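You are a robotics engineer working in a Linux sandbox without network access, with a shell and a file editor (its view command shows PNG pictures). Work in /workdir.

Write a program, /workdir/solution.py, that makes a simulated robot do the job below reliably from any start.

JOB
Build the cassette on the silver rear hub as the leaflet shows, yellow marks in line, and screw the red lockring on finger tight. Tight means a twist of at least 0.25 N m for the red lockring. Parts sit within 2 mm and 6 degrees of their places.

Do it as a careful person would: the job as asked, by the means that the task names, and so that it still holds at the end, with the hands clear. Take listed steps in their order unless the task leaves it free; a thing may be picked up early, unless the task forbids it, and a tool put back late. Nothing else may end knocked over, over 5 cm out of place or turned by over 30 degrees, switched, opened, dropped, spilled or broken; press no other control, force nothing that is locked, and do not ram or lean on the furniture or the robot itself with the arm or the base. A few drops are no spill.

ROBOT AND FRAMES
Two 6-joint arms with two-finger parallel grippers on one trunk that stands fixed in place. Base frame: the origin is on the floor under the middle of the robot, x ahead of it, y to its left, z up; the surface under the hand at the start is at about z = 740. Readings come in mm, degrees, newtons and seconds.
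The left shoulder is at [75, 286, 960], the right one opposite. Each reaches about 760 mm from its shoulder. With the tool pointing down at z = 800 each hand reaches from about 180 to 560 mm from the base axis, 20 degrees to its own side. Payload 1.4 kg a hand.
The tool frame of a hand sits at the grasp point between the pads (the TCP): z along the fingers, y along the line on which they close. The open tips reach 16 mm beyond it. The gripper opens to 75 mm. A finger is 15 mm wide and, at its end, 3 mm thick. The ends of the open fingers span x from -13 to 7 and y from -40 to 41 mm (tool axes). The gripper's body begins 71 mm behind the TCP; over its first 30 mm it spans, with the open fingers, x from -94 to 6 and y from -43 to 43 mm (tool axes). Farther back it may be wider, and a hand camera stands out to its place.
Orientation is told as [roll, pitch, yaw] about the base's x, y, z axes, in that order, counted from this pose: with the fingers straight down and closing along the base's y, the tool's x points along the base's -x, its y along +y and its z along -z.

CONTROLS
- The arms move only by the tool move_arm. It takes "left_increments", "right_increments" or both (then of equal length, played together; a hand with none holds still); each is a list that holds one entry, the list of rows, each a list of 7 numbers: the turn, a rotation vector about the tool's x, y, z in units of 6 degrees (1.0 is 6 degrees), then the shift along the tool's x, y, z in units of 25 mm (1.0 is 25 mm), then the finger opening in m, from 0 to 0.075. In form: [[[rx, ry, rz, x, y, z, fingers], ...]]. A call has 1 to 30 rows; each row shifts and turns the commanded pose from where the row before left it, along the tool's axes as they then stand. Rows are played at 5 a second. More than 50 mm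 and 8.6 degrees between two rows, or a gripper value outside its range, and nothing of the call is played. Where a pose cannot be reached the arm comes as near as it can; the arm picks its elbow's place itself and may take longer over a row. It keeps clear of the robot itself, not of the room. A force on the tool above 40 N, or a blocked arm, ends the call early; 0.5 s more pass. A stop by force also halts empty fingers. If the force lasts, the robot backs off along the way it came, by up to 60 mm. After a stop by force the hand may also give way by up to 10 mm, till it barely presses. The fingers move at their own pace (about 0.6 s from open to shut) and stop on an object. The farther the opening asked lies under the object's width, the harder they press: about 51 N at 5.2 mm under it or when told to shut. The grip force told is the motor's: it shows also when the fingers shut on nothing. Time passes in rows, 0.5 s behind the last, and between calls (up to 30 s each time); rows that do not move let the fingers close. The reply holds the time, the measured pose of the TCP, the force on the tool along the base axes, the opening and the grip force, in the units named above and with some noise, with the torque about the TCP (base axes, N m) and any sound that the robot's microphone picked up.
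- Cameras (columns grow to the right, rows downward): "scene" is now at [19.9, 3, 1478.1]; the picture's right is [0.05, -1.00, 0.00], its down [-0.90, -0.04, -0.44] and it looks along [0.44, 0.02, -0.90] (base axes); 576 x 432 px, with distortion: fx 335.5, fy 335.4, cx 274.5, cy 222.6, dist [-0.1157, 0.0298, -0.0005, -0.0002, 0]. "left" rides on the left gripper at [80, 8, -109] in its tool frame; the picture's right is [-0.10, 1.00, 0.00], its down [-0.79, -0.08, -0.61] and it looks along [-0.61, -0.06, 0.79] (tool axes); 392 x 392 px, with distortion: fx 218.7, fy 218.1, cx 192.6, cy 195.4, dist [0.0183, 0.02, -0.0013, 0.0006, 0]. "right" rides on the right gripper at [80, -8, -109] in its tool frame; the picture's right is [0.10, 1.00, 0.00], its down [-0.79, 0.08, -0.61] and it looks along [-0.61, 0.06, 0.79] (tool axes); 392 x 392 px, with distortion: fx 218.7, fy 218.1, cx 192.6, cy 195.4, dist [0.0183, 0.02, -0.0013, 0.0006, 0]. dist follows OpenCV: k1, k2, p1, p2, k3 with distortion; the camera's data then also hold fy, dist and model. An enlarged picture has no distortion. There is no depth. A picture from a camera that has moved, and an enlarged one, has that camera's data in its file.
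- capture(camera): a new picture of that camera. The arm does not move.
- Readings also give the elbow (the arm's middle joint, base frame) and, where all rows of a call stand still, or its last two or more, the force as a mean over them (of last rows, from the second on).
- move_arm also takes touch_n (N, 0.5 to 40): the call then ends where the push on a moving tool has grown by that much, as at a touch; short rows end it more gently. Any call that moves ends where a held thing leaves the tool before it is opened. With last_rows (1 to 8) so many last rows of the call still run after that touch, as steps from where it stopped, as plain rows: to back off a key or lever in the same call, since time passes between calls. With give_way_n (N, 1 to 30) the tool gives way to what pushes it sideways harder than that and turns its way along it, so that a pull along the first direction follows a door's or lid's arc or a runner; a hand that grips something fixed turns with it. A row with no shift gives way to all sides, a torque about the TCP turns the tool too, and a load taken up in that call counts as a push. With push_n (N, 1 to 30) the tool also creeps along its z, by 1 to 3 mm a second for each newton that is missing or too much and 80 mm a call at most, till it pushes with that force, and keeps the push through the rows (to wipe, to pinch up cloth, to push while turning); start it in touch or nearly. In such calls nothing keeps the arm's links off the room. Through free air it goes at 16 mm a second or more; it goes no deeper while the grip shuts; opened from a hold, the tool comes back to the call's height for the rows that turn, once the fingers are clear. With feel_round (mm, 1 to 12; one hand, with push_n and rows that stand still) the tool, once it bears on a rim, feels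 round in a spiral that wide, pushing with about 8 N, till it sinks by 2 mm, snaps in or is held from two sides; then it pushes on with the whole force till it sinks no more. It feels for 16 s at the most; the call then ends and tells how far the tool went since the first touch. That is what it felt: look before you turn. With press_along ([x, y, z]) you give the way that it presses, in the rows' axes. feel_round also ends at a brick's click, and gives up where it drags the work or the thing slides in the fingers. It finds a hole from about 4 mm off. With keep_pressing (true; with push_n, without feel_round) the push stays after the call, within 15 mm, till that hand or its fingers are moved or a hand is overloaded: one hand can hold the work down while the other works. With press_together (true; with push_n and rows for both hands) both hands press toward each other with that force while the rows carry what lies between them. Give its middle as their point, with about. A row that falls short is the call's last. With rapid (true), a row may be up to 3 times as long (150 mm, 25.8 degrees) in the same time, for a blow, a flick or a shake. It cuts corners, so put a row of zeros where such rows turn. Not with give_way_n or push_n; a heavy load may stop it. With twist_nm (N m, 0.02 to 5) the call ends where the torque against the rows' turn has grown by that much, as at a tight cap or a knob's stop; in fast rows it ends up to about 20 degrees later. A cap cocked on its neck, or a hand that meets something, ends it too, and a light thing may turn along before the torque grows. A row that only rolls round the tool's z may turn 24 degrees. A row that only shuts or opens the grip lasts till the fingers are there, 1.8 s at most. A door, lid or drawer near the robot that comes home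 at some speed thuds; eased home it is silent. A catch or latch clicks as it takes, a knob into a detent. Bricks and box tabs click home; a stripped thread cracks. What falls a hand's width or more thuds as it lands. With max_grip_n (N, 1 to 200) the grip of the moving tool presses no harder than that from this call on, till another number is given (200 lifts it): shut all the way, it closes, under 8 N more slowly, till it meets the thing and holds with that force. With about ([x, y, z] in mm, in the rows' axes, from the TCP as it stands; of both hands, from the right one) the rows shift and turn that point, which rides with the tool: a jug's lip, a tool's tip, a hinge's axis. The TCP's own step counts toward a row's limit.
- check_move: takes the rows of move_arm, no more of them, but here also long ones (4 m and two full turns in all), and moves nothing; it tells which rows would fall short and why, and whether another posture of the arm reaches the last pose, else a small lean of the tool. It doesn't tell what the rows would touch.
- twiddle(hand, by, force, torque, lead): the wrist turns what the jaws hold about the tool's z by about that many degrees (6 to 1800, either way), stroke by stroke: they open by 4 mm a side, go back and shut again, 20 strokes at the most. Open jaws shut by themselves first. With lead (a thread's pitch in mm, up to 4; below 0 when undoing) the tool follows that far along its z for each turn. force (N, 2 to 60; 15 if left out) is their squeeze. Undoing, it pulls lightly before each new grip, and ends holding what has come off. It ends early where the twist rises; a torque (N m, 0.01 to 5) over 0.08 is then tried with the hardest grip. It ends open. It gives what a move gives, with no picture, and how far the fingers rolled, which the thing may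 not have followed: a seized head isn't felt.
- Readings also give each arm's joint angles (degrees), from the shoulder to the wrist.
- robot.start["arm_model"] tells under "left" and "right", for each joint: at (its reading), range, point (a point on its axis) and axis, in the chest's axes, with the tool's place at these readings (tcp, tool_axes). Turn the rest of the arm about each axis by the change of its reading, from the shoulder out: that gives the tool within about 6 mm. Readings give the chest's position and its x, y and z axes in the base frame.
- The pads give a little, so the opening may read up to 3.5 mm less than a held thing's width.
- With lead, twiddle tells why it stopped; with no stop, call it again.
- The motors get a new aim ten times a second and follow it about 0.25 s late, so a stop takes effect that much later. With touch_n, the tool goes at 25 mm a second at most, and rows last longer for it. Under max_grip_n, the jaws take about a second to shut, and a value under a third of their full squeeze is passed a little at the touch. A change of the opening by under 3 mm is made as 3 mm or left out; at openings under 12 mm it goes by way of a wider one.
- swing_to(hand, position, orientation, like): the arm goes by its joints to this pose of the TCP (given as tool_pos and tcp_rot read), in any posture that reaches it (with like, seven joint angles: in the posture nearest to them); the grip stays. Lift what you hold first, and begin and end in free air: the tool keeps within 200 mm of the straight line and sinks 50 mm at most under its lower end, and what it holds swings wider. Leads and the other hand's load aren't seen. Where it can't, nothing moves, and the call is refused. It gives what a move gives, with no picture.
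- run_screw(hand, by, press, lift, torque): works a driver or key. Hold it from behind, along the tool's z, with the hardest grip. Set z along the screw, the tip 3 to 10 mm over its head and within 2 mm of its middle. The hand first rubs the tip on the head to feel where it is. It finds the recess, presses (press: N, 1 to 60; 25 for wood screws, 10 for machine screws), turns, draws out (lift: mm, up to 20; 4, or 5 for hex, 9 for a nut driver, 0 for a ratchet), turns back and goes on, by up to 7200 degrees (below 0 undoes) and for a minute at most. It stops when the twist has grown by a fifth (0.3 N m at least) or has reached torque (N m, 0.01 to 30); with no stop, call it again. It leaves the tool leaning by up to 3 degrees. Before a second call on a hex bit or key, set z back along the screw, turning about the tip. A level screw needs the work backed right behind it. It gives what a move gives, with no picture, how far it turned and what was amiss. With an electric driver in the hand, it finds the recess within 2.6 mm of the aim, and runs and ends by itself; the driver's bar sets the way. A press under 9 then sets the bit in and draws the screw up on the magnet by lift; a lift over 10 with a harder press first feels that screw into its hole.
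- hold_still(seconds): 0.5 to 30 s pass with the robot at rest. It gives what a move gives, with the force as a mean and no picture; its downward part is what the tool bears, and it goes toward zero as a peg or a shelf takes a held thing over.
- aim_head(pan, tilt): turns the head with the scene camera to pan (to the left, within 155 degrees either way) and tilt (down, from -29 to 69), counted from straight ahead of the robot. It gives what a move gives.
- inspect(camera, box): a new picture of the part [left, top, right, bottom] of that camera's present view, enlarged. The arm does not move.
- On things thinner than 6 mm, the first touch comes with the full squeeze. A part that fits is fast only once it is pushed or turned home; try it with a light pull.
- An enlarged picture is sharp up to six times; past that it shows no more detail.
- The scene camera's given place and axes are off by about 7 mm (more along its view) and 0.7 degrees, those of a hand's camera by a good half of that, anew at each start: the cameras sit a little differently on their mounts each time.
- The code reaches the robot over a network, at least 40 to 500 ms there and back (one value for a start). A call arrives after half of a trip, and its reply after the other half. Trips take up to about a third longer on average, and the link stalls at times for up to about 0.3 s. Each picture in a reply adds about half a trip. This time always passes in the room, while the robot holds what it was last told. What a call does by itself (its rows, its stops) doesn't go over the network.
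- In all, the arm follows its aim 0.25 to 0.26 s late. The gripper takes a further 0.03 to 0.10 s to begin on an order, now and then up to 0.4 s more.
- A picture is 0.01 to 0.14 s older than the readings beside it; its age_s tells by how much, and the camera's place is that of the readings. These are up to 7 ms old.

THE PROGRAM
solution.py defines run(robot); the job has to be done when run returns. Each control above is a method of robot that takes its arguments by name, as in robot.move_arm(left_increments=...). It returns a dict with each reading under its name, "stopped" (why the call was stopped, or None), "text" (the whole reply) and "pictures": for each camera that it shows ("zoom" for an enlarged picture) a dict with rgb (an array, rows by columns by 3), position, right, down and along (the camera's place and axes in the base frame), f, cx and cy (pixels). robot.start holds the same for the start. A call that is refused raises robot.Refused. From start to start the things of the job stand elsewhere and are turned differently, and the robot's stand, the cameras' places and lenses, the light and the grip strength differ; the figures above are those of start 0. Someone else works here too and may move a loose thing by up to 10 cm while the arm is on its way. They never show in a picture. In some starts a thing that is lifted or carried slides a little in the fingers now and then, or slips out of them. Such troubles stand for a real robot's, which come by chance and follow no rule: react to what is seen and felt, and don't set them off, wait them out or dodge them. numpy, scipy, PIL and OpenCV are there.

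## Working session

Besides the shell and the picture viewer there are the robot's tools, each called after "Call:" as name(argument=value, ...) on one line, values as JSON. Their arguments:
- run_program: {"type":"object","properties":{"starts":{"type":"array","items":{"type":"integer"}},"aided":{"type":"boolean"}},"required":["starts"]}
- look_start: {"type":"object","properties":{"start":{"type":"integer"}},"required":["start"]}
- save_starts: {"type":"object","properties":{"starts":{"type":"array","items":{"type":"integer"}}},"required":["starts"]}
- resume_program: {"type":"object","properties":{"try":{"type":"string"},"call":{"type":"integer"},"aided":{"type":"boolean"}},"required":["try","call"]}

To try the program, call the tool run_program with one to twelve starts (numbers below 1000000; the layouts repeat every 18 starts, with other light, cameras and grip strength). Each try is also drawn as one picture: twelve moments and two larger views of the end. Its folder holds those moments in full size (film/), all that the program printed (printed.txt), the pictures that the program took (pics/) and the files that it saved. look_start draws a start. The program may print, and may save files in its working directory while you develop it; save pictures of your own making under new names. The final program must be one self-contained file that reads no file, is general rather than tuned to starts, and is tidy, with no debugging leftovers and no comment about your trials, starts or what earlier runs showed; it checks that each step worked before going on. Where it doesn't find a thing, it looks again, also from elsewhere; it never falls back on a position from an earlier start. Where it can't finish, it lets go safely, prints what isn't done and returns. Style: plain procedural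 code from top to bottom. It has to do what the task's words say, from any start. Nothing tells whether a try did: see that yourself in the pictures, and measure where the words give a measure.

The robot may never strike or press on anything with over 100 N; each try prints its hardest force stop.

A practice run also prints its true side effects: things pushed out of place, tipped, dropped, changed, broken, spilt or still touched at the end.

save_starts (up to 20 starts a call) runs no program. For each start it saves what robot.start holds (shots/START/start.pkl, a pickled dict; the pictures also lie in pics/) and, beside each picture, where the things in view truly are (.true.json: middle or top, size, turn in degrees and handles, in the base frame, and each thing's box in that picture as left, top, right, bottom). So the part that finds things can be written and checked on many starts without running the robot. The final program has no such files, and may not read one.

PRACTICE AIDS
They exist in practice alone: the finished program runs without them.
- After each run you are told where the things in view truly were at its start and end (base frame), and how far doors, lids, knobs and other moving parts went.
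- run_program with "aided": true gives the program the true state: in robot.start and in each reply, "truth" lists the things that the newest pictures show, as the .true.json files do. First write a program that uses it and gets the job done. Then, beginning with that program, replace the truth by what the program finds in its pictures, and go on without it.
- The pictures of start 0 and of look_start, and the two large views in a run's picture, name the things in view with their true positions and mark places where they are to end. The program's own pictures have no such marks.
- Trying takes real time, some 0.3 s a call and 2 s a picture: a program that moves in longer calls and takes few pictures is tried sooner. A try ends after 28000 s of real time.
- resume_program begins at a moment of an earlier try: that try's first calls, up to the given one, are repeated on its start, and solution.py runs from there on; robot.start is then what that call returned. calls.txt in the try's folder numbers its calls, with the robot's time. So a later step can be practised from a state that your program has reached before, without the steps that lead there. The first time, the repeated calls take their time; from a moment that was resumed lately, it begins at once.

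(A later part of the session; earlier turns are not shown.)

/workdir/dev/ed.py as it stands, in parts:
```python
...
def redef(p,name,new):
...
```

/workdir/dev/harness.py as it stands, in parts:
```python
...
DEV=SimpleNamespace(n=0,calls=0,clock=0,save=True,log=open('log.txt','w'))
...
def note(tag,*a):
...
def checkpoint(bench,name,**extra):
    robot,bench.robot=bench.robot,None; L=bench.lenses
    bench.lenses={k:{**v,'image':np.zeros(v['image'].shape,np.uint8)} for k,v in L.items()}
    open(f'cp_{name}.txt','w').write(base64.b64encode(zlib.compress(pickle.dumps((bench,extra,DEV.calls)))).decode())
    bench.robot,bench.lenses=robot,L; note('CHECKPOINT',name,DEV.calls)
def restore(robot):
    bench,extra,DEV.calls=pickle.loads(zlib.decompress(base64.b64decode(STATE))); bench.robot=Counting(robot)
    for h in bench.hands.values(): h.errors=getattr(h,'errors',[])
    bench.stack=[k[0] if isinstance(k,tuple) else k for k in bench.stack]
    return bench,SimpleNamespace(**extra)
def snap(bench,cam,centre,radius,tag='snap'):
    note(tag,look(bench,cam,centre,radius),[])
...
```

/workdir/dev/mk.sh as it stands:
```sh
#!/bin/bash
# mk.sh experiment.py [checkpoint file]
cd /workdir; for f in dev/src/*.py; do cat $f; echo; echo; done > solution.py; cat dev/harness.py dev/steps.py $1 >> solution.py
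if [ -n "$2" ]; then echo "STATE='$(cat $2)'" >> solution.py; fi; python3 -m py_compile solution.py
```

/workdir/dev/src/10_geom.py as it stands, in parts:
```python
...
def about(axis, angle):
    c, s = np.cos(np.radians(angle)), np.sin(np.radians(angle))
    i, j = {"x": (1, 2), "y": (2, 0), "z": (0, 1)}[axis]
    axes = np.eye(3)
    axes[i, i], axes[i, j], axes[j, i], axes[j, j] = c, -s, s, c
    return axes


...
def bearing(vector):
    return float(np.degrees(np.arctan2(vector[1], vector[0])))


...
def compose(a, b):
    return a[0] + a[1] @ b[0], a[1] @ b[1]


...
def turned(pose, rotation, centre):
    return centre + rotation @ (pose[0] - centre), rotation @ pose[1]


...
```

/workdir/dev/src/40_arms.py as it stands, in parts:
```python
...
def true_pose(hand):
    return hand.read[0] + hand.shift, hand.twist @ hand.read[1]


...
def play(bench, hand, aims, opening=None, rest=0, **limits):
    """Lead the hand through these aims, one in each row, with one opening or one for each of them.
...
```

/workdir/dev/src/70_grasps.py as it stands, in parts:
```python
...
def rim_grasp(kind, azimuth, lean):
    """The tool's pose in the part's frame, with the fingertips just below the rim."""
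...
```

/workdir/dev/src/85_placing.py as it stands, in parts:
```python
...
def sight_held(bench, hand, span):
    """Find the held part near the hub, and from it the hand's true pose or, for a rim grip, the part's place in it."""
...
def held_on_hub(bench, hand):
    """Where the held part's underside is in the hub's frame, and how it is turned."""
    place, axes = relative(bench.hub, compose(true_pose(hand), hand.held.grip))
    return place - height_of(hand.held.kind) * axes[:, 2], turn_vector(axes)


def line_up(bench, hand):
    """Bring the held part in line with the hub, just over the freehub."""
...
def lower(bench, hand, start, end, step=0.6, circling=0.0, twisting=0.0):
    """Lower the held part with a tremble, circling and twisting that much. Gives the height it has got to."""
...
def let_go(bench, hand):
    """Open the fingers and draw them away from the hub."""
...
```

```bash
cd /workdir/dev/src; cat 50_looking* 60_travel*
```

```text
# ---------------------------------------------------------------- looking

TABLE_HEIGHT = 740.0
WORK_AREA = (190, 690), (-560, 560)
SURE_SHARE = 0.42
CLEAR_MARK = 0.8


def new_bench(robot):
    bench = SimpleNamespace(robot=robot, hands={name: new_hand(name) for name in SIDE}, lenses={}, hub=None, stack=[],
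                            parts=[], posts=[], floor=TABLE_HEIGHT + 12)
    note_readings(bench, robot.start)
    for camera, picture in robot.start["pictures"].items():
        bench.lenses[camera] = make_view(picture, camera_pose(picture))
    for hand in bench.hands.values():
        hand.aim = hand.read
        hand.mount = hand.given_mount = relative(hand.read, bench.lenses[hand.name]["pose"])
    return bench


def eye_of(bench, camera):
    if camera == "scene":
        return bench.lenses["scene"]["pose"]
    return compose(true_pose(bench.hands[camera]), bench.hands[camera].mount)


def hidden_by_hands(bench, eye):
    left, right = (hidden_by_hand(true_pose(hand), hand.width, eye) for hand in bench.hands.values())
    return lambda points: left(points) | right(points)


def look(bench, camera, centre, radius):
    """An enlarged view of the ball round centre."""
    lens = {**bench.lenses[camera], "pose": eye_of(bench, camera)}
    size = np.array(lens["image"].shape[1::-1], float)
    across = np.vstack([lens["pose"][1].T[:2], -lens["pose"][1].T[:2]])
    pixels = project(lens, centre + radius * across)
    half = size * np.clip((np.ptp(pixels, axis=0) / size).max() / 2, 1 / 12, 0.49)
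    middle = np.clip(pixels.mean(0), half, size - half)
    box = [float(v) for v in (*(middle - half), *(middle + half))]
    picture = bench.robot.inspect(camera=camera, box=box)["pictures"]["zoom"]
    if camera != "scene":
        hand = bench.hands[camera]
        hand.read = compose(camera_pose(picture), inverse(hand.given_mount))
    view = make_view(picture, eye_of(bench, camera))
    return {**view, "hidden": hidden_by_hands(bench, view["pose"][0])}


def aim_head(bench, pan, tilt):
    note_readings(bench, bench.robot.aim_head(pan=pan, tilt=tilt))
    picture = bench.robot.capture(camera="scene")["pictures"]["scene"]
    bench.lenses["scene"] = make_view(picture, camera_pose(picture))


def calibrate_camera(bench, hand):
    """Find from the open fingers how the hand's camera really sits. Tells whether they were seen."""
    hand.mount = hand.given_mount
    views = []
    for y in (-38, 38):
        view = look(bench, hand.name, compose(true_pose(hand), (np.array([3.0, y, 4.0]), np.eye(3)))[0], 22)
        views.append({**view, "pose": hand.given_mount, "hidden": None})
    guesses = [(depth * unit(hand.given_mount[0]), np.eye(3)) for depth in range(-12, 13, 2)]
    fits = [locate(views, finger_outline, guess, [5, 5, 5, 0.4, 0.4, 0.4], 10) for guess in guesses]
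    tool, share = max(fits, key=lambda fit: fit[1])
    hand.mount = relative(tool, hand.given_mount)
    return share > 0.6


def take_bearings(hand, seen, known):
    """A thing of known pose was seen at another through this hand's camera: correct the hand's true pose."""
    set_true_pose(hand, compose(known, relative(seen, true_pose(hand))))


def plan_view(bench, height):
    """The work area from straight above at this height, one pixel to the millimetre (rows along x)."""
    xs, ys = (np.arange(*span) for span in WORK_AREA)
    points = np.stack(np.broadcast_arrays(xs[:, None], ys, height), -1).astype(float)
    plan, nearest = np.zeros(points.shape, np.float32), np.full(points.shape[:2], np.inf)
    for x in np.linspace(*WORK_AREA[0], 5)[1::2]:
        for y in np.linspace(*WORK_AREA[1], 9)[1::2]:
            view = look(bench, "scene", np.array([x, y, height]), 135)
            pixels = project(view, points)
            distance = np.hypot(points[..., 0] - x, points[..., 1] - y)
            better = in_picture(view, pixels, 1) & (distance < nearest)
            plan[better], nearest[better] = sample(view["image"], pixels)[better], distance[better]
    return plan


def peaks_of(score, count, apart):
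    """The highest places of a score over the plan view, as (x, y)."""
    score, found = score.copy(), []
    for _ in range(count):
        row, column = np.unravel_index(score.argmax(), score.shape)
        found.append(np.array([row + WORK_AREA[0][0], column + WORK_AREA[1][0]], float))
        score[max(row - apart, 0):row + apart, max(column - apart, 0):column + apart] = -np.inf
    return found


def disc_grid(radius):
    x, y = np.mgrid[-radius:radius + 1, -radius:radius + 1]
    return np.hypot(x, y), np.arctan2(y, x)


def correlate(image, kernel):
    return fftconvolve(image, kernel[::-1, ::-1], "same")


def teeth_score(plan, teeth):
    """How well a circle of that many teeth is centred on each place of the plan view."""
    radius, angle = disc_grid(int(radius_of(teeth)) + 2)
    band = (np.abs(radius - pitch_radius(teeth) + 1) < 2.5) * 1.0
    band /= band.sum()
    channels = np.moveaxis(np.log(plan + 10), 2, 0)
    kernel = band * np.exp(1j * teeth * angle)
    wave = sum(np.abs(correlate(c, kernel - band * kernel.sum())) ** 2 for c in channels)
    spread = sum(correlate(c * c, band) - correlate(c, band) ** 2 for c in channels)
    return wave / (spread + 0.003)


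def ring_score(image, inner, outer):
    """How well a bright ring with these radii is centred on each place of the image."""
    image = cv2.GaussianBlur(image, (0, 0), 0.8)
    slope = cv2.Sobel(image, -1, 0, 1) + 1j * cv2.Sobel(image, -1, 1, 0)
    slope /= np.abs(slope) + 0.15
    radius, angle = disc_grid(int(outer) + 3)
    bands = [np.exp(-0.5 * (radius - r) ** 2) for r in (inner, outer)]
    rising, falling = (correlate(slope, band / band.sum() * np.exp(-1j * angle)).real for band in bands)
    return rising - falling


def redness(image):
    return np.log((image[..., 0] + 10) / (image[..., 1] + 10))


def mark_turn(views, teeth, pose):
    """By how much the sprocket's pose has to be turned to face its yellow mark, and how clear that mark is."""
    spot = polar(np.array([[18.7], [19.7]] if teeth == 11 else [[20.5], [23.0]]), np.array([-3, 0, 3])).reshape(-1, 3)
    turns = np.arange(teeth) * 360 / teeth
    clear = np.zeros(teeth)
    for view in views:
        red, green, blue = np.moveaxis(colours(view, pose, np.array([spot @ about("z", t).T for t in turns])), -1, 0)
        yellow = np.median((green - blue) / (red + green + blue + 30) * (green + 10) ** 0.5, axis=1)
        clear += yellow - np.median(yellow)
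    return turns[clear.argmax()], clear.max()


def fit_part(views, kind, guess, slack, span, depth=0.0, tilt=0.0, any_turn=False):
    """Find a part near its guessed pose, a sprocket with the right tooth at its mark."""
    outline, spin = part_outline(kind), 180 / kind * any_turn if kind in SPROCKETS else 0
    pose, share = locate(views, outline, guess, slack, span, depth, tilt, spin)
    if kind in SPROCKETS:
        angle, clear = mark_turn(views, kind, pose)
        note("mark", wrap(angle), clear)
        if angle and clear > CLEAR_MARK:
            pose, share = refine(views, outline, (pose[0], pose[1] @ about("z", angle)), slack, (2.5, 1.5, 1.5))
    return pose, share


def fit_lying_part(bench, kind, place, span, depth):
    """Fit a part that lies level near place in the scene camera; gives its pose and the share matched."""
    view = look(bench, "scene", place, radius_of(kind) + span + 8)
    pose, share = fit_part([view], kind, (place, np.eye(3)), [20, 20, depth, 1, 1, 30], span, depth, any_turn=True)
    return (pose[0], about("z", heading(pose[1]))), share


def find_parts(bench, kinds):
    """Look over the work area for these parts; gives those that were found."""
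    height = TABLE_HEIGHT + 31
    plan = plan_view(bench, height)
    found = []
    for kind in [kind for kind in (*SPROCKETS, "lockring", "spacer") if kind in kinds]:
        if kind in SPROCKETS:
            score = teeth_score(plan, kind)
        elif kind == "spacer":
            score = ring_score(-np.log(plan.mean(2) + 10), 16.8, 21.8)
        else:
            score = ring_score(redness(plan), 11.0, 20.5)
        sprockets = [part.pose[0][2] for part in found if part.kind in SPROCKETS]
        level, depth = (np.median(sprockets), 5) if len(sprockets) > 2 else (height, 15)
        wanted = kinds.count(kind)
        for spot in peaks_of(score, wanted + 8, 25):
            taken = [part.pose[0] for part in found] + ([bench.hub[0]] if bench.hub else [])
            if wanted and all(norm(place[:2] - spot) > 35 for place in taken):
                eye, place = eye_of(bench, "scene")[0], np.r_[spot, height]
                place = eye + (place - eye) * (level - eye[2]) / (height - eye[2])
                pose, share = fit_lying_part(bench, kind, place, 6, depth)
                if share > SURE_SHARE:
                    found.append(SimpleNamespace(kind=kind, pose=pose, share=share))
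                    wanted -= 1
    return found, plan


def find_hub(bench, plan):
    """The hub's pose, sought over the reddest broad patches of the plan view (its stand), or None."""
    outline = hub_outline(bench.stack)
    red = (redness(plan) > np.log((plan[..., 1] + 10) / (plan[..., 2] + 10)) + 0.25).astype(np.float32)
    for spot in peaks_of(cv2.blur(red, (121, 121)), 3, 80):
        place = np.r_[spot + [10, 0], TABLE_HEIGHT + 140]
        view = look(bench, "scene", place - 20 * UP, 75)
        pose, share = locate([view], outline, (place, about("z", 180)), [40, 40, 20, 1, 1, 20], 35, 15, 0, 30)
        if share > 0.55:
            return pose
    return None
# ---------------------------------------------------------------- ways through free air

SAFE_GAP = 18.0
LEAFLET_STEPS = ((105, 50), (135, 120), (170, 260))


def park_pose(side):
    return np.array([270.0, 520.0 * side, 990.0]), leaning(35 * side, 10)


def obstacles(bench, except_for=None):
    """Upright posts (x, y, top, radius) for the board, the parts and their pedestals, the hub and the leaflet."""
    posts = [(0, 0, bench.floor, 5000)] + list(bench.posts)
    posts += [(*part.pose[0][:2], part.pose[0][2] + 2, radius_of(part.kind)) for part in bench.parts
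              if part is not except_for]
    if bench.hub is None:
        return np.array(posts + [(0, 0, TABLE_HEIGHT + 170, 5000)], float)
    x, y, top = bench.hub[0]
    posts += [(x, y, top + AXLE_HEIGHT, 18), (x, y, top - FREEHUB_LENGTH, 45), (x, y, bench.floor + 15, 85)]
    posts += [(x, y, top + level, radius_of(kind)) for kind, level in stack_levels(bench.stack)]
    posts += [(x + behind + 5000, y, bench.floor + height, 5000) for behind, height in LEAFLET_STEPS]
    return np.array(posts, float)


def balls_of(hand, joints):
    """Balls for the arm and for what it holds."""
    balls = arm_balls(hand.side, joints, hand.opening)
    if hand.held is None:
        return balls
    place, axes = compose(pose_at(hand.side, joints), hand.held.grip)
    rim = np.vstack([polar(radius_of(hand.held.kind) * f, np.arange(0, 360, 30), -3) for f in (0.4, 0.7, 1.0)])
    return np.vstack([balls, np.column_stack([rim @ axes.T + place, np.full(len(rim), 4.0)])])


def straight_way(side, postures):
    """Postures that lead the tool in straight lines through these ones."""
    poses = [pose_at(side, joints) for joints in postures]
    between_them = [pose for a, b in zip(poses, poses[1:]) for pose in line(a, b, 20, 6)]
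    return np.array(postures[:1] + [joints_for(side, pose)[0] for pose in between_them])


def paced(side, postures):
    """One posture for each row along the way through these ones, eased at both ends."""
    fine = np.vstack([postures[0]] + [np.linspace(a, b, 2 + int(np.abs(b - a).max() / 10))[1:]
                                      for a, b in zip(postures, postures[1:])])
    places = np.array([pose_at(side, joints)[0] for joints in fine])
    steps = np.maximum(np.abs(np.diff(fine, axis=0)).max(1) / 5, np.linalg.norm(np.diff(places, axis=0), axis=1) / 25)
    length = np.r_[0, np.cumsum(steps)]
    shares = np.linspace(0, 1, 3 + int(length[-1]))[1:]
    marks = length[-1] * (shares - 0.06 * np.sin(2 * np.pi * shares))
    return np.column_stack([np.interp(marks, length, angles) for angles in fine.T])


def ways_between(side, start, end):
    """Ways to go from one posture to another: the plain ones, shortest first, then more and more roundabout ones."""
    def raised(joints, lift):
        return joints_for(side, shifted(pose_at(side, joints), max(lift, 0) * UP))[0]

    low, high = (pose_at(side, joints)[0][2] for joints in (start, end))
    stops = [[]] + [[raised((start + end) / 2, lift)] for lift in (40, 80, 130)]
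    for height in TABLE_HEIGHT + np.array([130, 175, 220]):
        up, down = raised(start, height - low), raised(end, height - high)
        stops += [[up], [down], [up, down]]
    plain = [[start] + way + [end] for way in stops]
    yield from sorted([paced(side, straight_way(side, way)) for way in plain] + [paced(side, way) for way in plain], key=len)
    random = np.random.default_rng(0)
    for spread in np.linspace(15, 70, 10):
        ways = [[start, raised(start, random.uniform(0, 120)), (start + end) / 2 + random.uniform(-spread, spread, 6),
                 raised(end, random.uniform(0, 60)), end] for _ in range(30)]
        yield from sorted((paced(side, way) for way in ways), key=len)


def free_way(bench, hand, start, end):
    """Postures, one for each row, that keep the arm clear of the things and of the other arm."""
    other = bench.hands[OTHER[hand.name]]
    posts, other_arm = obstacles(bench), balls_of(other, true_joints(other))

    def gap(joints):
        balls = balls_of(hand, joints)
        return min(gap_to_posts(balls, posts), gap_between(balls, other_arm) - 10)

    def reachable(joints):
        room = joints_for(hand.side, reading_for(hand, pose_at(hand.side, joints)))[1]
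        return room > 0.5 and (joints > JOINT_RANGE[:, 0]).all() and (joints < JOINT_RANGE[:, 1]).all()

    near_start, near_end = gap(start) - 3, gap(end) - 3
    for way in ways_between(hand.side, start, end):
        rows = np.arange(len(way))
        needed = np.minimum(SAFE_GAP, np.minimum(near_start + 1.5 * rows, near_end + 1.5 * rows[::-1]))
        if all(reachable(joints) and gap(joints) > least for joints, least in zip(way, needed)):
            return way
    raise Trouble(f"there is no free way for the {hand.name} arm")


def travel(bench, hand, pose, opening=None):
    """Take the hand to a true pose through free air."""
    hand.opening = hand.opening if opening is None else opening
    end = joints_for(hand.side, pose)[0]
    expect_error(hand, end)
    way = free_way(bench, hand, true_joints(hand), end)
    stopped = play(bench, hand, [reading_for(hand, pose_at(hand.side, joints)) for joints in way], rest=1)
    if stopped:
        raise Trouble(f"the {hand.name} arm was stopped on its way: {stopped}")
```

```bash
cd /workdir/dev/src; cat 70_* 80_* 85_*
```

```text
# ---------------------------------------------------------------- choosing a grasp
# Parts that fit between the fingers are taken by the rim. The wider sprockets are pinched by
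# their faces where they overhang the pedestal: the hand comes in pitched, to clear the board.

TIP_DEPTH = {"spacer": 2.5, "lockring": -0.6, 11: 2.5, 13: 3.0}
PINCH_OPENING = 22.0


def is_pinched(kind):
    return 2 * radius_of(kind) > FULL_OPENING


def rim_grasp(kind, azimuth, lean):
    """The tool's pose in the part's frame, with the fingertips just below the rim."""
    height = TIP_DEPTH.get(kind, 3.5) + rim_height_of(kind) / 2
    sin, cos = np.sin(np.radians(lean)), np.cos(np.radians(lean))
    inward = min(max(height, 3.0) / max(2 * sin * cos, 0.01), 5.5)
    contact = np.array([7 - inward * cos, 0, 16 - height / cos + inward * sin])
    axes = leaning(azimuth, lean)
    return -rim_height_of(kind) / 2 * UP - axes @ contact, axes


def pinch_depth(kind):
    return min(18.0, radius_of(kind) - 26)


def pinch_grasp(kind, azimuth, roll, skew, pitch):
    """The tool's pose in the part's frame, pitched about the middle of the pinch."""
    axes = leaning(azimuth, 90 - pitch) @ about("z", roll)
    middle = polar(pinch_depth(kind) / 2 - radius_of(kind), azimuth + skew, -0.9)
    return middle - axes @ [0, 0, 16 - pinch_depth(kind) / 2], axes


def grasps_of(kind):
    """The tool's poses for holding the part, each with its poses for taking it and their costs."""
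    if not is_pinched(kind):
        for azimuth, lean in product(range(0, 360, 10), range(0, 46, 5)):
            yield rim_grasp(kind, azimuth, lean), [(rim_grasp(kind, azimuth, lean), 0.3 * lean)]
        return
    for azimuth, roll, skew in product(range(0, 360, 8), (90, -90), (0, -25, 25, -45, 45)):
        yield pinch_grasp(kind, azimuth, roll, skew, 0), (
            (pinch_grasp(kind, azimuth, roll, skew, pitch), 0.4 * (pitch - 22) + 0.1 * abs(skew)) for pitch in (22, 28, 34, 40))


def backward_of(pose):
    """The level direction in which a leaning or pitched hand draws back."""
    along = pose[1][:, 2] - (pose[1][:, 0] if abs(pose[1][2, 1]) < 0.3 else 0)
    return -unit(along * [1, 1, 0])


def ready_pose(kind, pose):
    """Where the hand waits to look at the part before it goes to the pose for taking it."""
    return shifted(pose, 22 * UP + 32 * backward_of(pose) if is_pinched(kind) else 35 * UP)


def withdrawn(kind, pose, share=1.0):
    """Where the hand goes when it has let go of the part on the hub."""
    return shifted(pose, share * (45 * backward_of(pose) if is_pinched(kind) else 45 * UP))


def release_height(bench, kind):
    """How low the part's underside is brought on the hub: the fingers have to stay clear of the stack."""
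    if is_pinched(kind):
        return max(stack_top(bench.stack) + 8, -20.0)
    return stack_top(bench.stack) + (3.5 if kind == "spacer" else 1.0)


def postures_for(side, poses):
    """The joint angles for all these poses and the least room that they leave, or None."""
    postures, least = [], np.inf
    for pose in poses:
        joints, room = joints_for(side, pose)
        if room < 3:
            return None
        postures.append(joints)
        least = min(least, room)
    return postures, least


def share_in_sight(side, kind, joints, place, eye):
    """How much of a part that is held at place is not hidden from the eye by the arm that holds it."""
    width = 2.0 if is_pinched(kind) else 2 * radius_of(kind)
    rim = place + polar(radius_of(kind) - 2, np.arange(0, 360, 20))
    by_arm = gap_to_sight(arm_balls(side, joints, FULL_OPENING)[ARM], eye, place)
    return (1 - hidden_by_hand(pose_at(side, joints), width, eye)(rim).mean()) * np.clip(0.5 + by_arm / 30, 0, 1)


def plan_grasp(bench, part):
    """The hand and the grasp that leave the most room at the part and at the hub."""
    posts, eye = obstacles(bench, part), eye_of(bench, "scene")[0]
    opening = PINCH_OPENING if is_pinched(part.kind) else FULL_OPENING
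    best = None
    for hand in bench.hands.values():
        across = max(0.0, hand.side * (bench.hub[0][1] - part.pose[0][1]))
        for hold, takes in grasps_of(part.kind):
            at_hub = compose(bench.hub, hold)
            lowest = shifted(at_hub, release_height(bench, part.kind) * UP)
            placing = postures_for(hand.side, [at_hub, shifted(at_hub, 35 * UP), lowest, withdrawn(part.kind, lowest)])
            for take, cost in takes if placing else []:
                at_part = compose(part.pose, take)
                taking = postures_for(hand.side, [at_part, ready_pose(part.kind, at_part), shifted(at_part, 60 * UP)])
                if not taking:
                    continue
                postures = placing[0] + taking[0]
                bodies = [arm_balls(hand.side, postures[i], opening)[BODY] for i in (2, 3, 4, 5)]
                gap = min(gap_to_posts(body, posts) for body in bodies)
                sight = share_in_sight(hand.side, part.kind, postures[0], bench.hub[0], eye)
                room = min(placing[1], taking[1])
                score = 6 * min(room, 16) ** 0.5 + 2 * min(gap, 6) + 10 * sight - cost - 0.03 * across
                if gap > 1 and (best is None or score > best.score):
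                    best = SimpleNamespace(hand=hand, take=take, hold=hold, postures=postures, score=score,
                                           info=(room, gap, sight))
    if best is None:
        raise Trouble(f"neither hand can bring the {name_of(part.kind)} to the hub")
    return best


def watch_poses(hand, target):
    """Poses from which the hand's camera sees the target from the side, clear of its own fingers."""
    for azimuth, elevation, distance, roll in product(range(50, 131, 20), (30, 42, 54), (230, 290, 360), range(0, 360, 30)):
        back = polar(np.cos(np.radians(elevation)), azimuth * hand.side, np.sin(np.radians(elevation)))
        right = unit(np.cross(UP, back))
        axes = np.column_stack([right, np.cross(-back, right), -back]) @ about("z", roll) @ about("x", -18)
        yield compose((target + distance * back, axes), inverse(hand.mount)), 0.12 * abs(azimuth - 85) + 0.03 * distance


def plan_watch(bench, hand, postures):
    """A pose from which this hand watches the hub while the other one goes through these postures."""
    posts, eye, hub = obstacles(bench), eye_of(bench, "scene")[0], bench.hub[0]
    workers = [arm_balls(-hand.side, joints, FULL_OPENING) for joints in postures]
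    choices = []
    for pose, cost in watch_poses(hand, hub):
        joints, room = joints_for(hand.side, pose)
        if room > 8:
            balls = arm_balls(hand.side, joints, FULL_OPENING)
            gap = min(gap_to_posts(balls, posts), gap_between(balls, np.vstack(workers)) - 20)
            sight = min(gap_to_sight(workers[0][BODY], compose(pose, hand.mount)[0], hub),
                        gap_to_sight(balls, eye, hub) - 30)
            away = norm(pose[0] - true_pose(hand)[0]) + norm(turn_vector(pose[1] @ true_pose(hand)[1].T))
            score = 0.5 * min(room, 16) + 0.3 * min(gap, 50) + 0.4 * min(sight, 40) - cost + 3 * (away < 30)
            if gap > 25:
                choices.append((score, pose, away < 30, (room, gap, sight)))
    if not choices:
        raise Trouble(f"the {hand.name} hand finds no place to watch the hub from")
    return max(choices, key=lambda choice: choice[0])[1:]
# ---------------------------------------------------------------- picking a part up


def sight_part(bench, hand, part, span):
    """Look at a lying part with the hand's camera and correct the hand's true pose by it."""
    wide = span > 8
    view = look(bench, hand.name, part.pose[0], radius_of(part.kind) + span + 4)
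    slack = [span] * 3 + [5 if wide else 1.5] * 3
    seen, share = fit_part([view], part.kind, part.pose, slack, span, 0.5 * span * wide, 6 * wide, wide)
    note("sight", view, [(part_outline(part.kind), seen)], share, seen[0] - part.pose[0], turn_vector(seen[1] @ part.pose[1].T))
    if share < SURE_SHARE:
        raise Trouble(f"the {name_of(part.kind)} is not where it was")
    take_bearings(hand, seen, part.pose)


def close_in(bench, hand, part, target, tolerance):
    """Settle at a pose beside the part, and correct it till the hand's camera agrees."""
    for _ in range(5):
        settle(bench, hand, target)
        sight_part(bench, hand, part, 4)
        note("close_in", target[0] - true_pose(hand)[0], turn_vector(target[1] @ true_pose(hand)[1].T))
        if (np.abs(target[0] - true_pose(hand)[0]) < tolerance).all():
            return


def take_by_rim(bench, hand, part, target):
    snug = hand.opening - 2 * radius_of(part.kind) < 8
    beside = shifted(target, 18 * backward_of(target) * snug)
    close_in(bench, hand, part, shifted(beside, 12 * UP), 3.0)
    if snug:
        close_in(bench, hand, part, beside, 1.0)
    close_in(bench, hand, part, target, [1.5, 1.5, 0.6])
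    grip = relative(true_pose(hand), part.pose)
    play(bench, hand, [], 0.0, rest=5, max_grip_n=200)
    return grip[0] * [1, 0, 1], grip[1]


def take_by_faces(bench, hand, part, target, hold):
    back = backward_of(target)
    close_in(bench, hand, part, shifted(target, (pinch_depth(part.kind) + 6) * back + 3 * UP), 2.0)
    close_in(bench, hand, part, shifted(target, 1.0 * UP), 1.5)
    pitch = np.degrees(np.arcsin(-target[1][2, 2]))
    hinge, middle = part.pose[0] - 20 * back - 2 * UP, target[0] + target[1][:, 2] * (16 - pinch_depth(part.kind) / 2)
    shares = np.linspace(0, 1, 9)[1:]
    lifts = [turn(np.cross(back, UP) * pitch * share) @ (middle - hinge) + hinge - middle for share in shares]
    play(bench, hand, [reading_for(hand, shifted(target, lift + 2 * UP)) for lift in lifts], PINCH_OPENING - 12 * shares)
    play(bench, hand, [], 0.0, rest=4, max_grip_n=200)
    return inverse(hold)


def pick(bench, part, grasp):
    """Take the part off its pedestal and lift it."""
    hand, target = grasp.hand, compose(part.pose, grasp.take)
    opening = PINCH_OPENING if is_pinched(part.kind) else min(FULL_OPENING, 2 * radius_of(part.kind) + 16)
    travel(bench, hand, shifted(ready_pose(part.kind, target), 15 * UP), opening)
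    sight_part(bench, hand, part, 22)
    glide(bench, hand, ready_pose(part.kind, target), step=10)
    sight_part(bench, hand, part, 8)
    if is_pinched(part.kind):
        grip = take_by_faces(bench, hand, part, target, grasp.hold)
    else:
        grip = take_by_rim(bench, hand, part, target)
    hand.held = SimpleNamespace(kind=part.kind, grip=grip)
    bench.parts = [other for other in bench.parts if other is not part]
    bench.posts.append((*part.pose[0][:2], bench.floor + 25, 21.5))
    play(bench, hand, [shifted(hand.aim, lift * UP) for lift in (3, 7, 12, 20, 30, 40)], rest=1)
    note("picked", hand.width, hand.force)
# ---------------------------------------------------------------- putting a part on the hub


def hub_middle(bench):
    return bench.hub[0] - 14 * UP


def hub_radius(bench):
    return 62 if bench.stack else 45


def sight_hub(bench):
    """Fit the hub anew in the scene camera."""
    outline = hub_outline(bench.stack)
    view = look(bench, "scene", hub_middle(bench), hub_radius(bench))
    pose, share = locate([view], outline, bench.hub, [3, 3, 3, 0.3, 0.3, 3], 6)
    note("hub scene", view, [(outline, pose)], share, pose[0] - bench.hub[0], turn_vector(pose[1] @ bench.hub[1].T))
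    if share < SURE_SHARE:
        raise Trouble("the hub is not where it was")
    bench.hub = pose


def bearings_from_hub(bench, hand, span):
    """Look at the hub with the hand's camera and correct the hand's true pose by it. Gives the view."""
    outline, wide = hub_outline(bench.stack), span > 5
    view = look(bench, hand.name, hub_middle(bench), hub_radius(bench) + span * wide)
    if hand.held:
        by_hand = view["hidden"]
        by_part = hidden_by_part(hand.held.kind, compose(true_pose(hand), hand.held.grip), view["pose"][0])
        view["hidden"] = lambda points: by_hand(points) | by_part(points)
    slack = [span] * 3 + [5 if wide else 2] * 3
    seen, share = locate([view], outline, bench.hub, slack, span, 15 * wide, 5 * wide, 6 * wide)
    note("hub hand", view, [(outline, seen)], share, seen[0] - bench.hub[0], turn_vector(seen[1] @ bench.hub[1].T))
    if share < SURE_SHARE:
        raise Trouble(f"the {hand.name} hand's camera can't make out the hub")
    take_bearings(hand, seen, bench.hub)
    eye = eye_of(bench, hand.name)
    return {**view, "pose": eye, "hidden": hidden_by_hands(bench, eye[0])}


def sight_held(bench, hand, span):
    """Find the held part near the hub, and from it the hand's true pose or, for a rim grip, the part's place in it."""
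    kind, wide = hand.held.kind, span > 5
    views = [] if is_pinched(kind) else [bearings_from_hub(bench, hand, span)]
    guess = compose(true_pose(hand), hand.held.grip)
    views += [look(bench, camera, guess[0], radius_of(kind) + span + 8) for camera in ("scene", OTHER[hand.name])]
    seen, share = fit_part(views, kind, guess, [span] * 3 + [6 if wide else 3] * 3, span, span * wide, 7 * wide, wide)
    note("held", views, [(part_outline(kind), seen)], share, seen[0] - guess[0], turn_vector(seen[1] @ guess[1].T))
    if is_pinched(kind):
        set_true_pose(hand, compose(seen, inverse(hand.held.grip)))
    else:
        hand.held.grip = relative(true_pose(hand), seen)
    note("on hub", *held_on_hub(bench, hand))
    return share


def over_hub(bench, hand, height, yaw=0.0):
    """The tool's pose that holds the part in line with the hub, its underside this high over the freehub."""
    part = (height + height_of(hand.held.kind)) * UP, about("z", yaw)
    return compose(compose(bench.hub, part), inverse(hand.held.grip))


def held_on_hub(bench, hand):
    """Where the held part's underside is in the hub's frame, and how it is turned."""
    place, axes = relative(bench.hub, compose(true_pose(hand), hand.held.grip))
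    return place - height_of(hand.held.kind) * axes[:, 2], turn_vector(axes)


def line_up(bench, hand):
    """Bring the held part in line with the hub, just over the freehub."""
    for _ in range(6):
        settle(bench, hand, over_hub(bench, hand, 3))
        sight_held(bench, hand, 3)
        place, rotation = held_on_hub(bench, hand)
        if norm(place[:2]) < 0.8 and norm(rotation[:2]) < 1.2 and abs(rotation[2]) < 0.6:
            return


def lower(bench, hand, start, end, step=0.6, circling=0.0, twisting=0.0):
    """Lower the held part with a tremble, circling and twisting that much. Gives the height it has got to."""
    heights = np.linspace(start, end, max(int(abs(start - end) / step), 18 if circling else 6))
    rows = np.arange(len(heights))
    poses = [shifted(over_hub(bench, hand, height, twisting * np.sin(0.7 * row)), polar(circling * row / rows[-1], 47 * row))
             for row, height in zip(rows, heights)]
    aims = trembling(hand, [reading_for(hand, pose) for pose in poses], 1.4)
    last = [reading_for(hand, over_hub(bench, hand, end))] * 4
    play(bench, hand, aims + trembling(hand, last, np.array([1.2, 1.0, 0.8, 0]) * (-1) ** len(aims)))
    note("lower", end, *held_on_hub(bench, hand), hand.force)
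    return held_on_hub(bench, hand)[0][2]


def slide_on(bench, hand):
    """Work the held part onto the splines and down to where it can be let go. Tells whether it went on."""
    goal = release_height(bench, hand.held.kind)
    height = lower(bench, hand, 3, -8)
    for circling, twisting in ((1.5, 1.5), (3.0, 3.0)):
        if height > max(goal, -3.5):
            height = lower(bench, hand, -8, -8, circling=circling, twisting=twisting)
    if goal < -6 and height < -3.5:
        lower(bench, hand, -8, goal - 2, 1.2)
    sight_held(bench, hand, 3)
    place, _ = held_on_hub(bench, hand)
    return place[2] < -1.9 and norm(place[:2]) < 1.6


def let_go(bench, hand):
    """Open the fingers and draw them away from the hub."""
    kind, pose = hand.held.kind, true_pose(hand)
    hand.held = None
    play(bench, hand, [], 9.0 if is_pinched(kind) else min(FULL_OPENING, 2 * radius_of(kind) + 12), rest=3)
    way = withdrawn(kind, pose)[0] - pose[0]
    play(bench, hand, [shifted(hand.aim, share * way) for share in (0.05, 0.12, 0.22, 0.35, 0.52, 0.75, 1)], rest=1)


def sight_seated(bench, watcher, kind):
    """The pose in the hub's frame of the part that was let go last, and the share of it that was matched."""
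    seat = compose(bench.hub, ((stack_top(bench.stack) + height_of(kind)) * UP, np.eye(3)))
    views = [look(bench, camera, seat[0], radius_of(kind) + 14) for camera in ("scene", watcher.name)]
    outline = on_hub_outline(kind, stack_top(bench.stack) + height_of(kind))
    fits = [refine(views, outline, shifted(seat, rise * UP), [1, 1, 4, 4, 4, 3]) for rise in (0, 2, 4, 7, 10)]
    seen, share = max(fits, key=lambda fit: fit[1])
    note("seated", views, [(outline, seen)], share, seen[0] - seat[0], turn_vector(seen[1] @ seat[1].T))
    return relative(bench.hub, seen), share
```

```bash
cd /workdir/dev; cat harness.py steps.py e7.py e8.py log.sh fake.py plans.py ed.py; ls ../runs
```

```text
import pickle,time,base64,zlib,os
np.set_printoptions(precision=1,suppress=True,linewidth=200)
DEV=SimpleNamespace(n=0,calls=0,clock=0,save=True,log=open('log.txt','w'))
def fmt(v):
    return f'{v:.2f}' if isinstance(v,(float,np.floating)) else str(v)
def note(tag,*a):
    if a and isinstance(a[0],(dict,list)):
        views,items=a[:2]; a=a[2:]; name=tag
        for view in views if isinstance(views,list) else [views]:
            DEV.n+=1; tag=f'{name} #{DEV.n}'
            os.makedirs('fit',exist_ok=True)
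            im=((view['image']/255.)**.7*255).astype(np.uint8); im=cv2.resize(im,None,fx=1.5,fy=1.5,interpolation=cv2.INTER_CUBIC)
            for outline,pose in items:
                P,u,n,w=projected_edges(view,outline,pose)
                if len(P):
                    o,s=nearest_edges(view,u,n,1.5)
                    for p,b,c in zip(u,o,s): cv2.circle(im,tuple(int(round((v+.5)*12-4)) for v in p),7,(0,255,0) if abs(b)<.8 and c>.3 else (255,0,0),-1,cv2.LINE_AA,3)
            cv2.putText(im,tag,(5,18),0,.6,(255,255,0),2); cv2.imwrite(f'fit_{DEV.n:03d}.jpg',im[...,::-1])
            pickle.dump(({k:v for k,v in view.items() if k not in('image','edge maps','hidden')},view['image'].astype(np.uint8),[p for _,p in items]),open(f'fit_{DEV.n:03d}.pkl','wb'))
    print(f'[{DEV.calls} {DEV.clock:.0f}s]',tag,*map(fmt,a),file=DEV.log,flush=True)
class Counting:
    def __init__(s,r): s.r=r; s.start=r.start; s.Refused=r.Refused
    def __getattr__(s,k):
        def f(**kw):
            r=getattr(s.r,k)(**kw); DEV.calls+=1; DEV.clock=r.get('clock',DEV.clock); DEV.last=r
            if r.get('stopped'): note('STOPPED',r['stopped'])
            return r
        return f
def checkpoint(bench,name,**extra):
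    robot,bench.robot=bench.robot,None; L=bench.lenses
    bench.lenses={k:{**v,'image':np.zeros(v['image'].shape,np.uint8)} for k,v in L.items()}
    open(f'cp_{name}.txt','w').write(base64.b64encode(zlib.compress(pickle.dumps((bench,extra,DEV.calls)))).decode())
    bench.robot,bench.lenses=robot,L; note('CHECKPOINT',name,DEV.calls)
def restore(robot):
    bench,extra,DEV.calls=pickle.loads(zlib.decompress(base64.b64decode(STATE))); bench.robot=Counting(robot)
    for h in bench.hands.values(): h.errors=getattr(h,'errors',[])
    bench.stack=[k[0] if isinstance(k,tuple) else k for k in bench.stack]
    return bench,SimpleNamespace(**extra)
def snap(bench,cam,centre,radius,tag='snap'):
    note(tag,look(bench,cam,centre,radius),[])
_stp=set_true_pose
def set_true_pose(hand,pose):
    _stp(hand,pose)
    with open('pairs.txt','a') as f: print(hand.side,int(hand.held is not None),DEV.calls,*np.r_[hand.read[0],turn_vector(hand.read[1]),pose[0],turn_vector(pose[1])].round(3),file=f)
def truth(bench,*names):
    r=bench.robot.capture(camera='scene')
    for t in r.get('truth',[]):
        if any(n in str(t.get('name',t)) for n in names): note('TRUTH',{k:v for k,v in t.items() if k not in('box','size','handles')})
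def setup(robot):
    bench=new_bench(Counting(robot))
    for hand in bench.hands.values():
        travel(bench,hand,park_pose(hand.side),75.); settle(bench,hand,park_pose(hand.side),trust=1)
    aim_head(bench,0,62)
    for hand in bench.hands.values():
        note('cal',calibrate_camera(bench,hand), relative(hand.given_mount,hand.mount)[0])
    bench.parts,plan=find_parts(bench,LEAFLET_ORDER)
    bench.hub=find_hub(bench,plan)
    bench.floor=np.median([p.pose[0][2] for p in bench.parts if p.kind in SPROCKETS])-22
    note('found',len(bench.parts),bench.hub[0],bench.floor)
    for p in bench.parts:
        if p.kind not in SPROCKETS: p.pose=(p.pose[0],about('z',heading(bench.hub[1])))
    checkpoint(bench,'survey')
    return bench
def fetch(bench,kind):
    part=min((p for p in bench.parts if p.kind==kind),key=lambda p:norm(p.pose[0]-bench.hub[0]))
    grasp=plan_grasp(bench,part); hand=grasp.hand; watcher=bench.hands[OTHER[hand.name]]
    z=(part.pose[1]@grasp.take[1])[:,2]; note('PART',kind,hand.name,bearing(z),np.degrees(np.arccos(-z[2])),np.array(grasp.info))
    pose,there,info=plan_watch(bench,watcher,grasp.postures)
    if not there: travel(bench,watcher,pose,75.)
    sight_hub(bench); bearings_from_hub(bench,watcher,45); bearings_from_hub(bench,watcher,5)
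    pick(bench,part,grasp)
    checkpoint(bench,f'picked{len(bench.stack)+1}',hand=hand)
    travel(bench,hand,over_hub(bench,hand,30))
    sight_held(bench,hand,15)
    settle(bench,hand,over_hub(bench,hand,14)); sight_held(bench,hand,4)
    checkpoint(bench,f'hover{len(bench.stack)+1}',hand=hand)
    return hand
def finish(bench,hand):
    kind=hand.held.kind; watcher=bench.hands[OTHER[hand.name]]
    let_go(bench,hand)
    pose,share=sight_seated(bench,watcher,kind)
    if share<.4 or abs(pose[0][2]-stack_top(bench.stack)-height_of(kind))>1.5: raise Trouble('not seated')
    bench.stack.append(kind)
    checkpoint(bench,f'done{len(bench.stack)}')
def do(bench,kind):
    hand=fetch(bench,kind)
    for k in range(3):
        line_up(bench,hand)
        if slide_on(bench,hand): break
    else: raise Trouble('no')
    finish(bench,hand)
def run(robot):
    bench,x=restore(robot)
    for kind in LEAFLET_ORDER[len(bench.stack):-1]: do(bench,kind)
def run(robot):
    bench,x=restore(robot)
    hand=fetch(bench,'lockring')
    line_up(bench,hand)
    lower(bench,hand,3,-5)
    sight_held(bench,hand,3)
    truth(bench,'')
    checkpoint(bench,'ringon',hand=hand)
    let_go(bench,hand)
    truth(bench,'lockring','hub')
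    for cam in ('scene','left','right'): snap(bench,cam,bench.hub[0],40)
    checkpoint(bench,'ringfree',hand=hand)
#!/bin/bash
# log.sh run [pattern to drop]
R=$(ls -d /workdir/runs/$1* | head -1); cat $R/log.txt | grep -Ev "${2:-zzzz}" | sed 's/  */ /g;s/\[ /[/g;s/ \]/]/g'; tail -2 $R/printed.txt
LAY={28:(15,325,-78),24:(20,170,-105),21:(-145,335,-70),19:(-130,210,-98),15:(-145,100,-108),17:(30,-140,-76),11:(35,-243,-102),13:(35,-335,-81)}
HUBS=[(435,-5),(485,-5),(435,-55),(485,95),(435,45),(535,-55),(485,-55),(535,45),(535,-5),(485,-105),(435,95)]
def fake(hub):
    b=new_bench(SimpleNamespace(start=pickle.load(open('shots/0/start.pkl','rb'))))
    b.hub=(np.array([*hub,880.]),about('z',180)); H=np.array([*hub,0.])
    b.parts=[SimpleNamespace(kind=N,pose=(H+(x,y,773.8 if N==11 else 770.8),about('z',a-90))) for N,(x,y,a) in LAY.items()]
    b.parts+=[SimpleNamespace(kind='spacer',pose=(H+(x,y,773.8),about('z',180))) for x in(-75,-160) for y in(-125,-200,-275)]
    b.parts+=[SimpleNamespace(kind='lockring',pose=(H+(-110,-350,771),about('z',180)))]
    b.floor=749
    return b
exec(open('dev/dv.py').read()); exec(open('dev/fake.py').read())
for hub in HUBS[int(sys.argv[1])::2]:
    b=fake(hub); out=[]; t=time.time()
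    for kind in LEAFLET_ORDER:
        part=min((p for p in b.parts if p.kind==kind),key=lambda p:norm(p.pose[0]-b.hub[0]))
        try:
            g=plan_grasp(b,part); z=(b.hub[1]@g.hold[1])[:,2]
            s=f'{str(kind)[:2]}{g.hand.name[0]} {bearing(z):.0f}/{np.degrees(np.arccos(-(g.take[1])[2,2])):.0f} r{g.info[0]:.0f} g{g.info[1]:.0f} s{g.info[2]:.1f}'
            try: w=plan_watch(b,b.hands[OTHER[g.hand.name]],g.postures); s+=f' w{w[2][2]:.0f}'
            except Trouble: s+=' NOWATCH'
        except Trouble: s=f'{kind} NONE'
        if kind!='spacer' or len(b.stack) in(1,11): out.append(s)
        b.parts=[p for p in b.parts if p is not part]; b.posts.append((*part.pose[0][:2],b.floor+25,21.5)); b.stack.append(kind)
    print(hub,round(time.time()-t),' | '.join(out),flush=True)
def sub(p,a,b):
    p='/workdir/dev/'+p; s=open(p).read(); assert s.count(a)==1,(p,s.count(a),a); open(p,'w').write(s.replace(a,b))
def redef(p,name,new):
    import re
    p='/workdir/dev/'+p; s=open(p).read()
    m=re.search(r'^def '+name+r'\(.*?(?=^\S|\Z)',s.replace('\ndef '+name+'(','\ndef '+name+'('),re.S|re.M) if 0 else None
    i=s.index('def '+name+'(') if s.startswith('def '+name+'(') else s.index('\ndef '+name+'(')+1
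    m=re.compile(r'\n(?=[^\s])').search(s,i); j=m.start()+1 if m else len(s)
    tail='\n\n\n' if m else '\n'
    open(p,'w').write(s[:i]+(new.strip('\n')+tail if new.strip() else '')+s[j:])
002_start1
003_start6
004_start0
005_start6
006_start13
007_start13
008_start0
009_start6
010_start0
010_start14
011_start6
012_start6
013_start1
014_start1
015_start1
016_start1
017_start1
018_start1
019_start1
020_start1
021_start1
```

```bash
cd /workdir; ls runs/021_start1 | head -50; dev/log.sh 021 'zzz' | tail -30; cat runs/021_start1/calls.txt | tail -5 | cut -c1-300
```

```text
calls.txt
cp_hover15.txt
cp_picked15.txt
film
film.png
fit
fit_001.jpg
fit_001.pkl
fit_002.jpg
fit_002.pkl
fit_003.jpg
fit_003.pkl
fit_004.jpg
fit_004.pkl
fit_005.jpg
fit_005.pkl
fit_006.jpg
fit_006.pkl
fit_007.jpg
fit_007.pkl
fit_008.jpg
fit_008.pkl
fit_009.jpg
fit_009.pkl
fit_010.jpg
fit_010.pkl
fit_011.jpg
fit_011.pkl
fit_012.jpg
fit_012.pkl
fit_013.jpg
fit_013.pkl
fit_014.jpg
fit_014.pkl
fit_015.jpg
fit_015.pkl
fit_016.jpg
fit_016.pkl
fit_017.jpg
fit_017.pkl
fit_018.jpg
fit_018.pkl
fit_019.jpg
fit_019.pkl
fit_020.jpg
fit_020.pkl
fit_021.jpg
fit_021.pkl
fit_022.jpg
fit_022.pkl
[634 1002s] sight #5 0.76 [-0.8 -0.3 0.3] [-0.2 0.3 -0.]
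[635 1006s] settled [0.8 1.6 0.1] [0.2 -0.2 0.1]
[636 1006s] sight #6 0.68 [0.1 0.5 0.6] [-0.1 0.2 0.]
[636 1006s] close_in [-0.5 -1.1 0.1] [-0.3 0.5 -0.]
[637 1010s] settled [0.6 1.3 0.2] [0.2 -0.2 0.3]
[638 1010s] sight #7 0.71 [-0. 1.1 -0.1] [-0. 0. 0.]
[638 1010s] close_in [-0.5 -0.1 -0.7] [-0.2 0.3 -0.3]
[639 1013s] settled [0.3 -0.4 -0.4] [0.1 0.1 -0.1]
[640 1013s] sight #8 0.74 [-0.3 -0.8 -0.2] [0. 0. 0.]
[640 1013s] close_in [-0.3 -0.8 0.2] [-0.1 -0.1 0.]
[642 1018s] picked 37.90 [-0.3 -0.4 -1.5]
[642 1018s] CHECKPOINT picked15 642
[644 1022s] hub hand #9 0.63 [-2.2 0.3 0.5] [-0.8 0.3 -0.3]
[646 1022s] held #12 0.62 [-0.2 0. 0.3] [1. 0.2 0.]
[646 1022s] on hub [-2. 2. 33.8] [-1.9 0.2 0.4]
[647 1030s] settled [0.1 -1. -2.1] [-0.2 0.2 -0.1]
[648 1030s] hub hand #13 0.53 [1.2 -0.4 0.2] [-0.1 0.2 -0.]
[650 1030s] held #16 0.69 [0.5 0.3 -0.3] [-0.3 -0.2 0.]
[650 1030s] on hub [0.7 0.4 11.7] [0.3 0.2 -0.1]
[650 1030s] CHECKPOINT hover15 650
[651 1034s] settled [0.5 -0.3 -1.] [-0.1 0.1 0.]
[652 1034s] hub hand #17 0.54 [-0. -0.5 0.3] [-0.1 0. -0.1]
[654 1034s] held #20 0.72 [-0.3 -0.2 0.2] [0.2 0.1 -0.]
[654 1034s] on hub [0.1 -0. 2.3] [-0.1 -0.2 0.1]
[655 1039s] lower -5 [-0.4 0.2 1.6] [-0.3 0.2 0.1] [-1.4 -1. 0.2]
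[656 1039s] hub hand #21 0.53 [0.2 -0. -0.6] [-0.1 -0.1 -0.1]
[658 1039s] held #24 0.71 [0. -0. -0.] [-0.2 0.4 0.]
[658 1039s] on hub [0.1 -0. 2.3] [-0.1 -0.2 0.1]
    ^^^^^^^^^^^
ValueError: not enough values to unpack (expected 2, got 1)
655 1039.2 s move_arm
656 1039.3 s inspect
657 1039.6 s inspect
658 1039.7 s inspect
659 1040.1 s capture
```

View /workdir/start0/pics/000_scene.png

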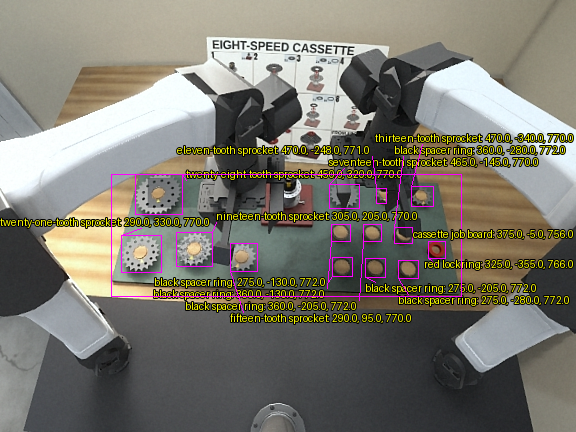

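```bash
cd /workdir; python3 - <<'E'
exec(open('dev/ed.py').read())
redef('harness.py','truth','''
def truth(bench,*names):
    r=bench.robot.capture(camera='scene')
    for t in r.get('truth',[]):
        if any(n in str(t.get('name',t)) for n in names): note('TRUTH',str({k:v for k,v in t.items() if k not in('box','size','handles')}))
''')
E
cat > dev/e9.py <<'E'
def ring_grip(bench,hand,az,lean,top):
    return compose((bench.hub[0]+top*bench.hub[1][:,2],np.eye(3)),rim_grasp('lockring',az,lean))
def run(robot):
    bench,x=restore(robot); hand=x.hand
    line_up(bench,hand)
    lower(bench,hand,3,-5)
    truth(bench,'')
    z=true_pose(hand)[1][:,2]; az=bearing(z); lean=np.degrees(np.arccos(-z[2])); note('az',az,lean)
    checkpoint(bench,'ringon',hand=hand)
    start=hand.aim; centre=bench.hub[0]-hand.shift
    for k in range(2):
        aims=[turned(start,hand.twist.T@about('z',-a)@hand.twist,centre) for a in np.arange(4,21,4)+20*k]
        play(bench,hand,aims,rest=2)
        note('turned',*held_on_hub(bench,hand),hand.force,hand.torque*100,DEV.last['text'][-300:])
        truth(bench,'lockring','hub')
    sight_held(bench,hand,3)
    let_go(bench,hand)
    truth(bench,'lockring','hub')
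    for cam in ('scene','left','right'): snap(bench,cam,bench.hub[0],40)
    checkpoint(bench,'ringfree',hand=hand)
E
dev/mk.sh dev/e9.py runs/021_start1/cp_hover15.txt
```

```text
(no output)
```

Call:
resume_program(try="021_start1", call=650, aided=true)

```text
start 1: the program ran to its end; ended at 1048 s after 19 calls; force stops 0; side effects: none; picture: runs/022_start1/film.png
truly, at the start (base frame, mm): twenty-eight-tooth sprocket middle [500.0, 320.0, 770.0], turned -78.0 degrees; black spacer ring middle [325.0, -130.0, 772.0], turned -90.0 degrees; twenty-four-tooth sprocket middle [505.0, 165.0, 770.0], turned -105.0 degrees; black spacer ring middle [325.0, -205.0, 772.0], turned -90.0 degrees; twenty-one-tooth sprocket middle [340.0, 330.0, 770.0], turned -70.0 degrees; black spacer ring middle [325.0, -280.0, 772.0], turned -90.0 degrees; nineteen-tooth sprocket middle [355.0, 205.0, 770.0], turned -98.0 degrees; black spacer ring middle [410.0, -130.0, 772.0], turned -90.0 degrees; seventeen-tooth sprocket middle [515.0, -145.0, 770.0], turned -76.0 degrees; black spacer ring middle [410.0, -205.0, 772.0], turned -90.0 degrees; fifteen-tooth sprocket middle [340.0, 95.0, 770.0], turned -108.0 degrees; black spacer ring middle [410.0, -280.0, 772.0], turned -90.0 degrees; thirteen-tooth sprocket middle [520.0, -340.0, 770.0], turned -81.0 degrees; eleven-tooth sprocket middle [520.0, -248.0, 771.0], turned -102.0 degrees; red lockring middle [375.0, -355.0, 766.0], turned -90.0 degrees; cassette job board middle [425.0, -5.0, 756.0], turned -90.0 degrees
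truly, at the end (base frame, mm): twenty-eight-tooth sprocket middle [485.0, -5.0, 848.0], turned -90.0 degrees; twenty-four-tooth sprocket middle [485.0, -4.0, 853.0], turned -90.0 degrees; twenty-one-tooth sprocket middle [485.0, -4.0, 857.0], turned -90.0 degrees; black spacer ring middle [485.0, -5.0, 873.0], turned -89.0 degrees; nineteen-tooth sprocket middle [485.0, -5.0, 862.0], turned -90.0 degrees; seventeen-tooth sprocket middle [485.0, -5.0, 867.0], turned -90.0 degrees; fifteen-tooth sprocket middle [485.0, -5.0, 871.0], turned -90.0 degrees; thirteen-tooth sprocket middle [485.0, -5.0, 876.0], turned -90.0 degrees; eleven-tooth sprocket middle [485.0, -5.0, 879.0], turned -90.0 degrees; red lockring middle [485.0, -5.0, 887.0], turned -127.0 degrees; silver rear hub middle [485.0, -5.0, 819.0], turned -90.0 degrees; cassette job board middle [425.0, -5.0, 756.0], turned -90.0 degrees; cassette leaflet middle [735.0, 24.0, 873.0], turned -89.0 degrees
```

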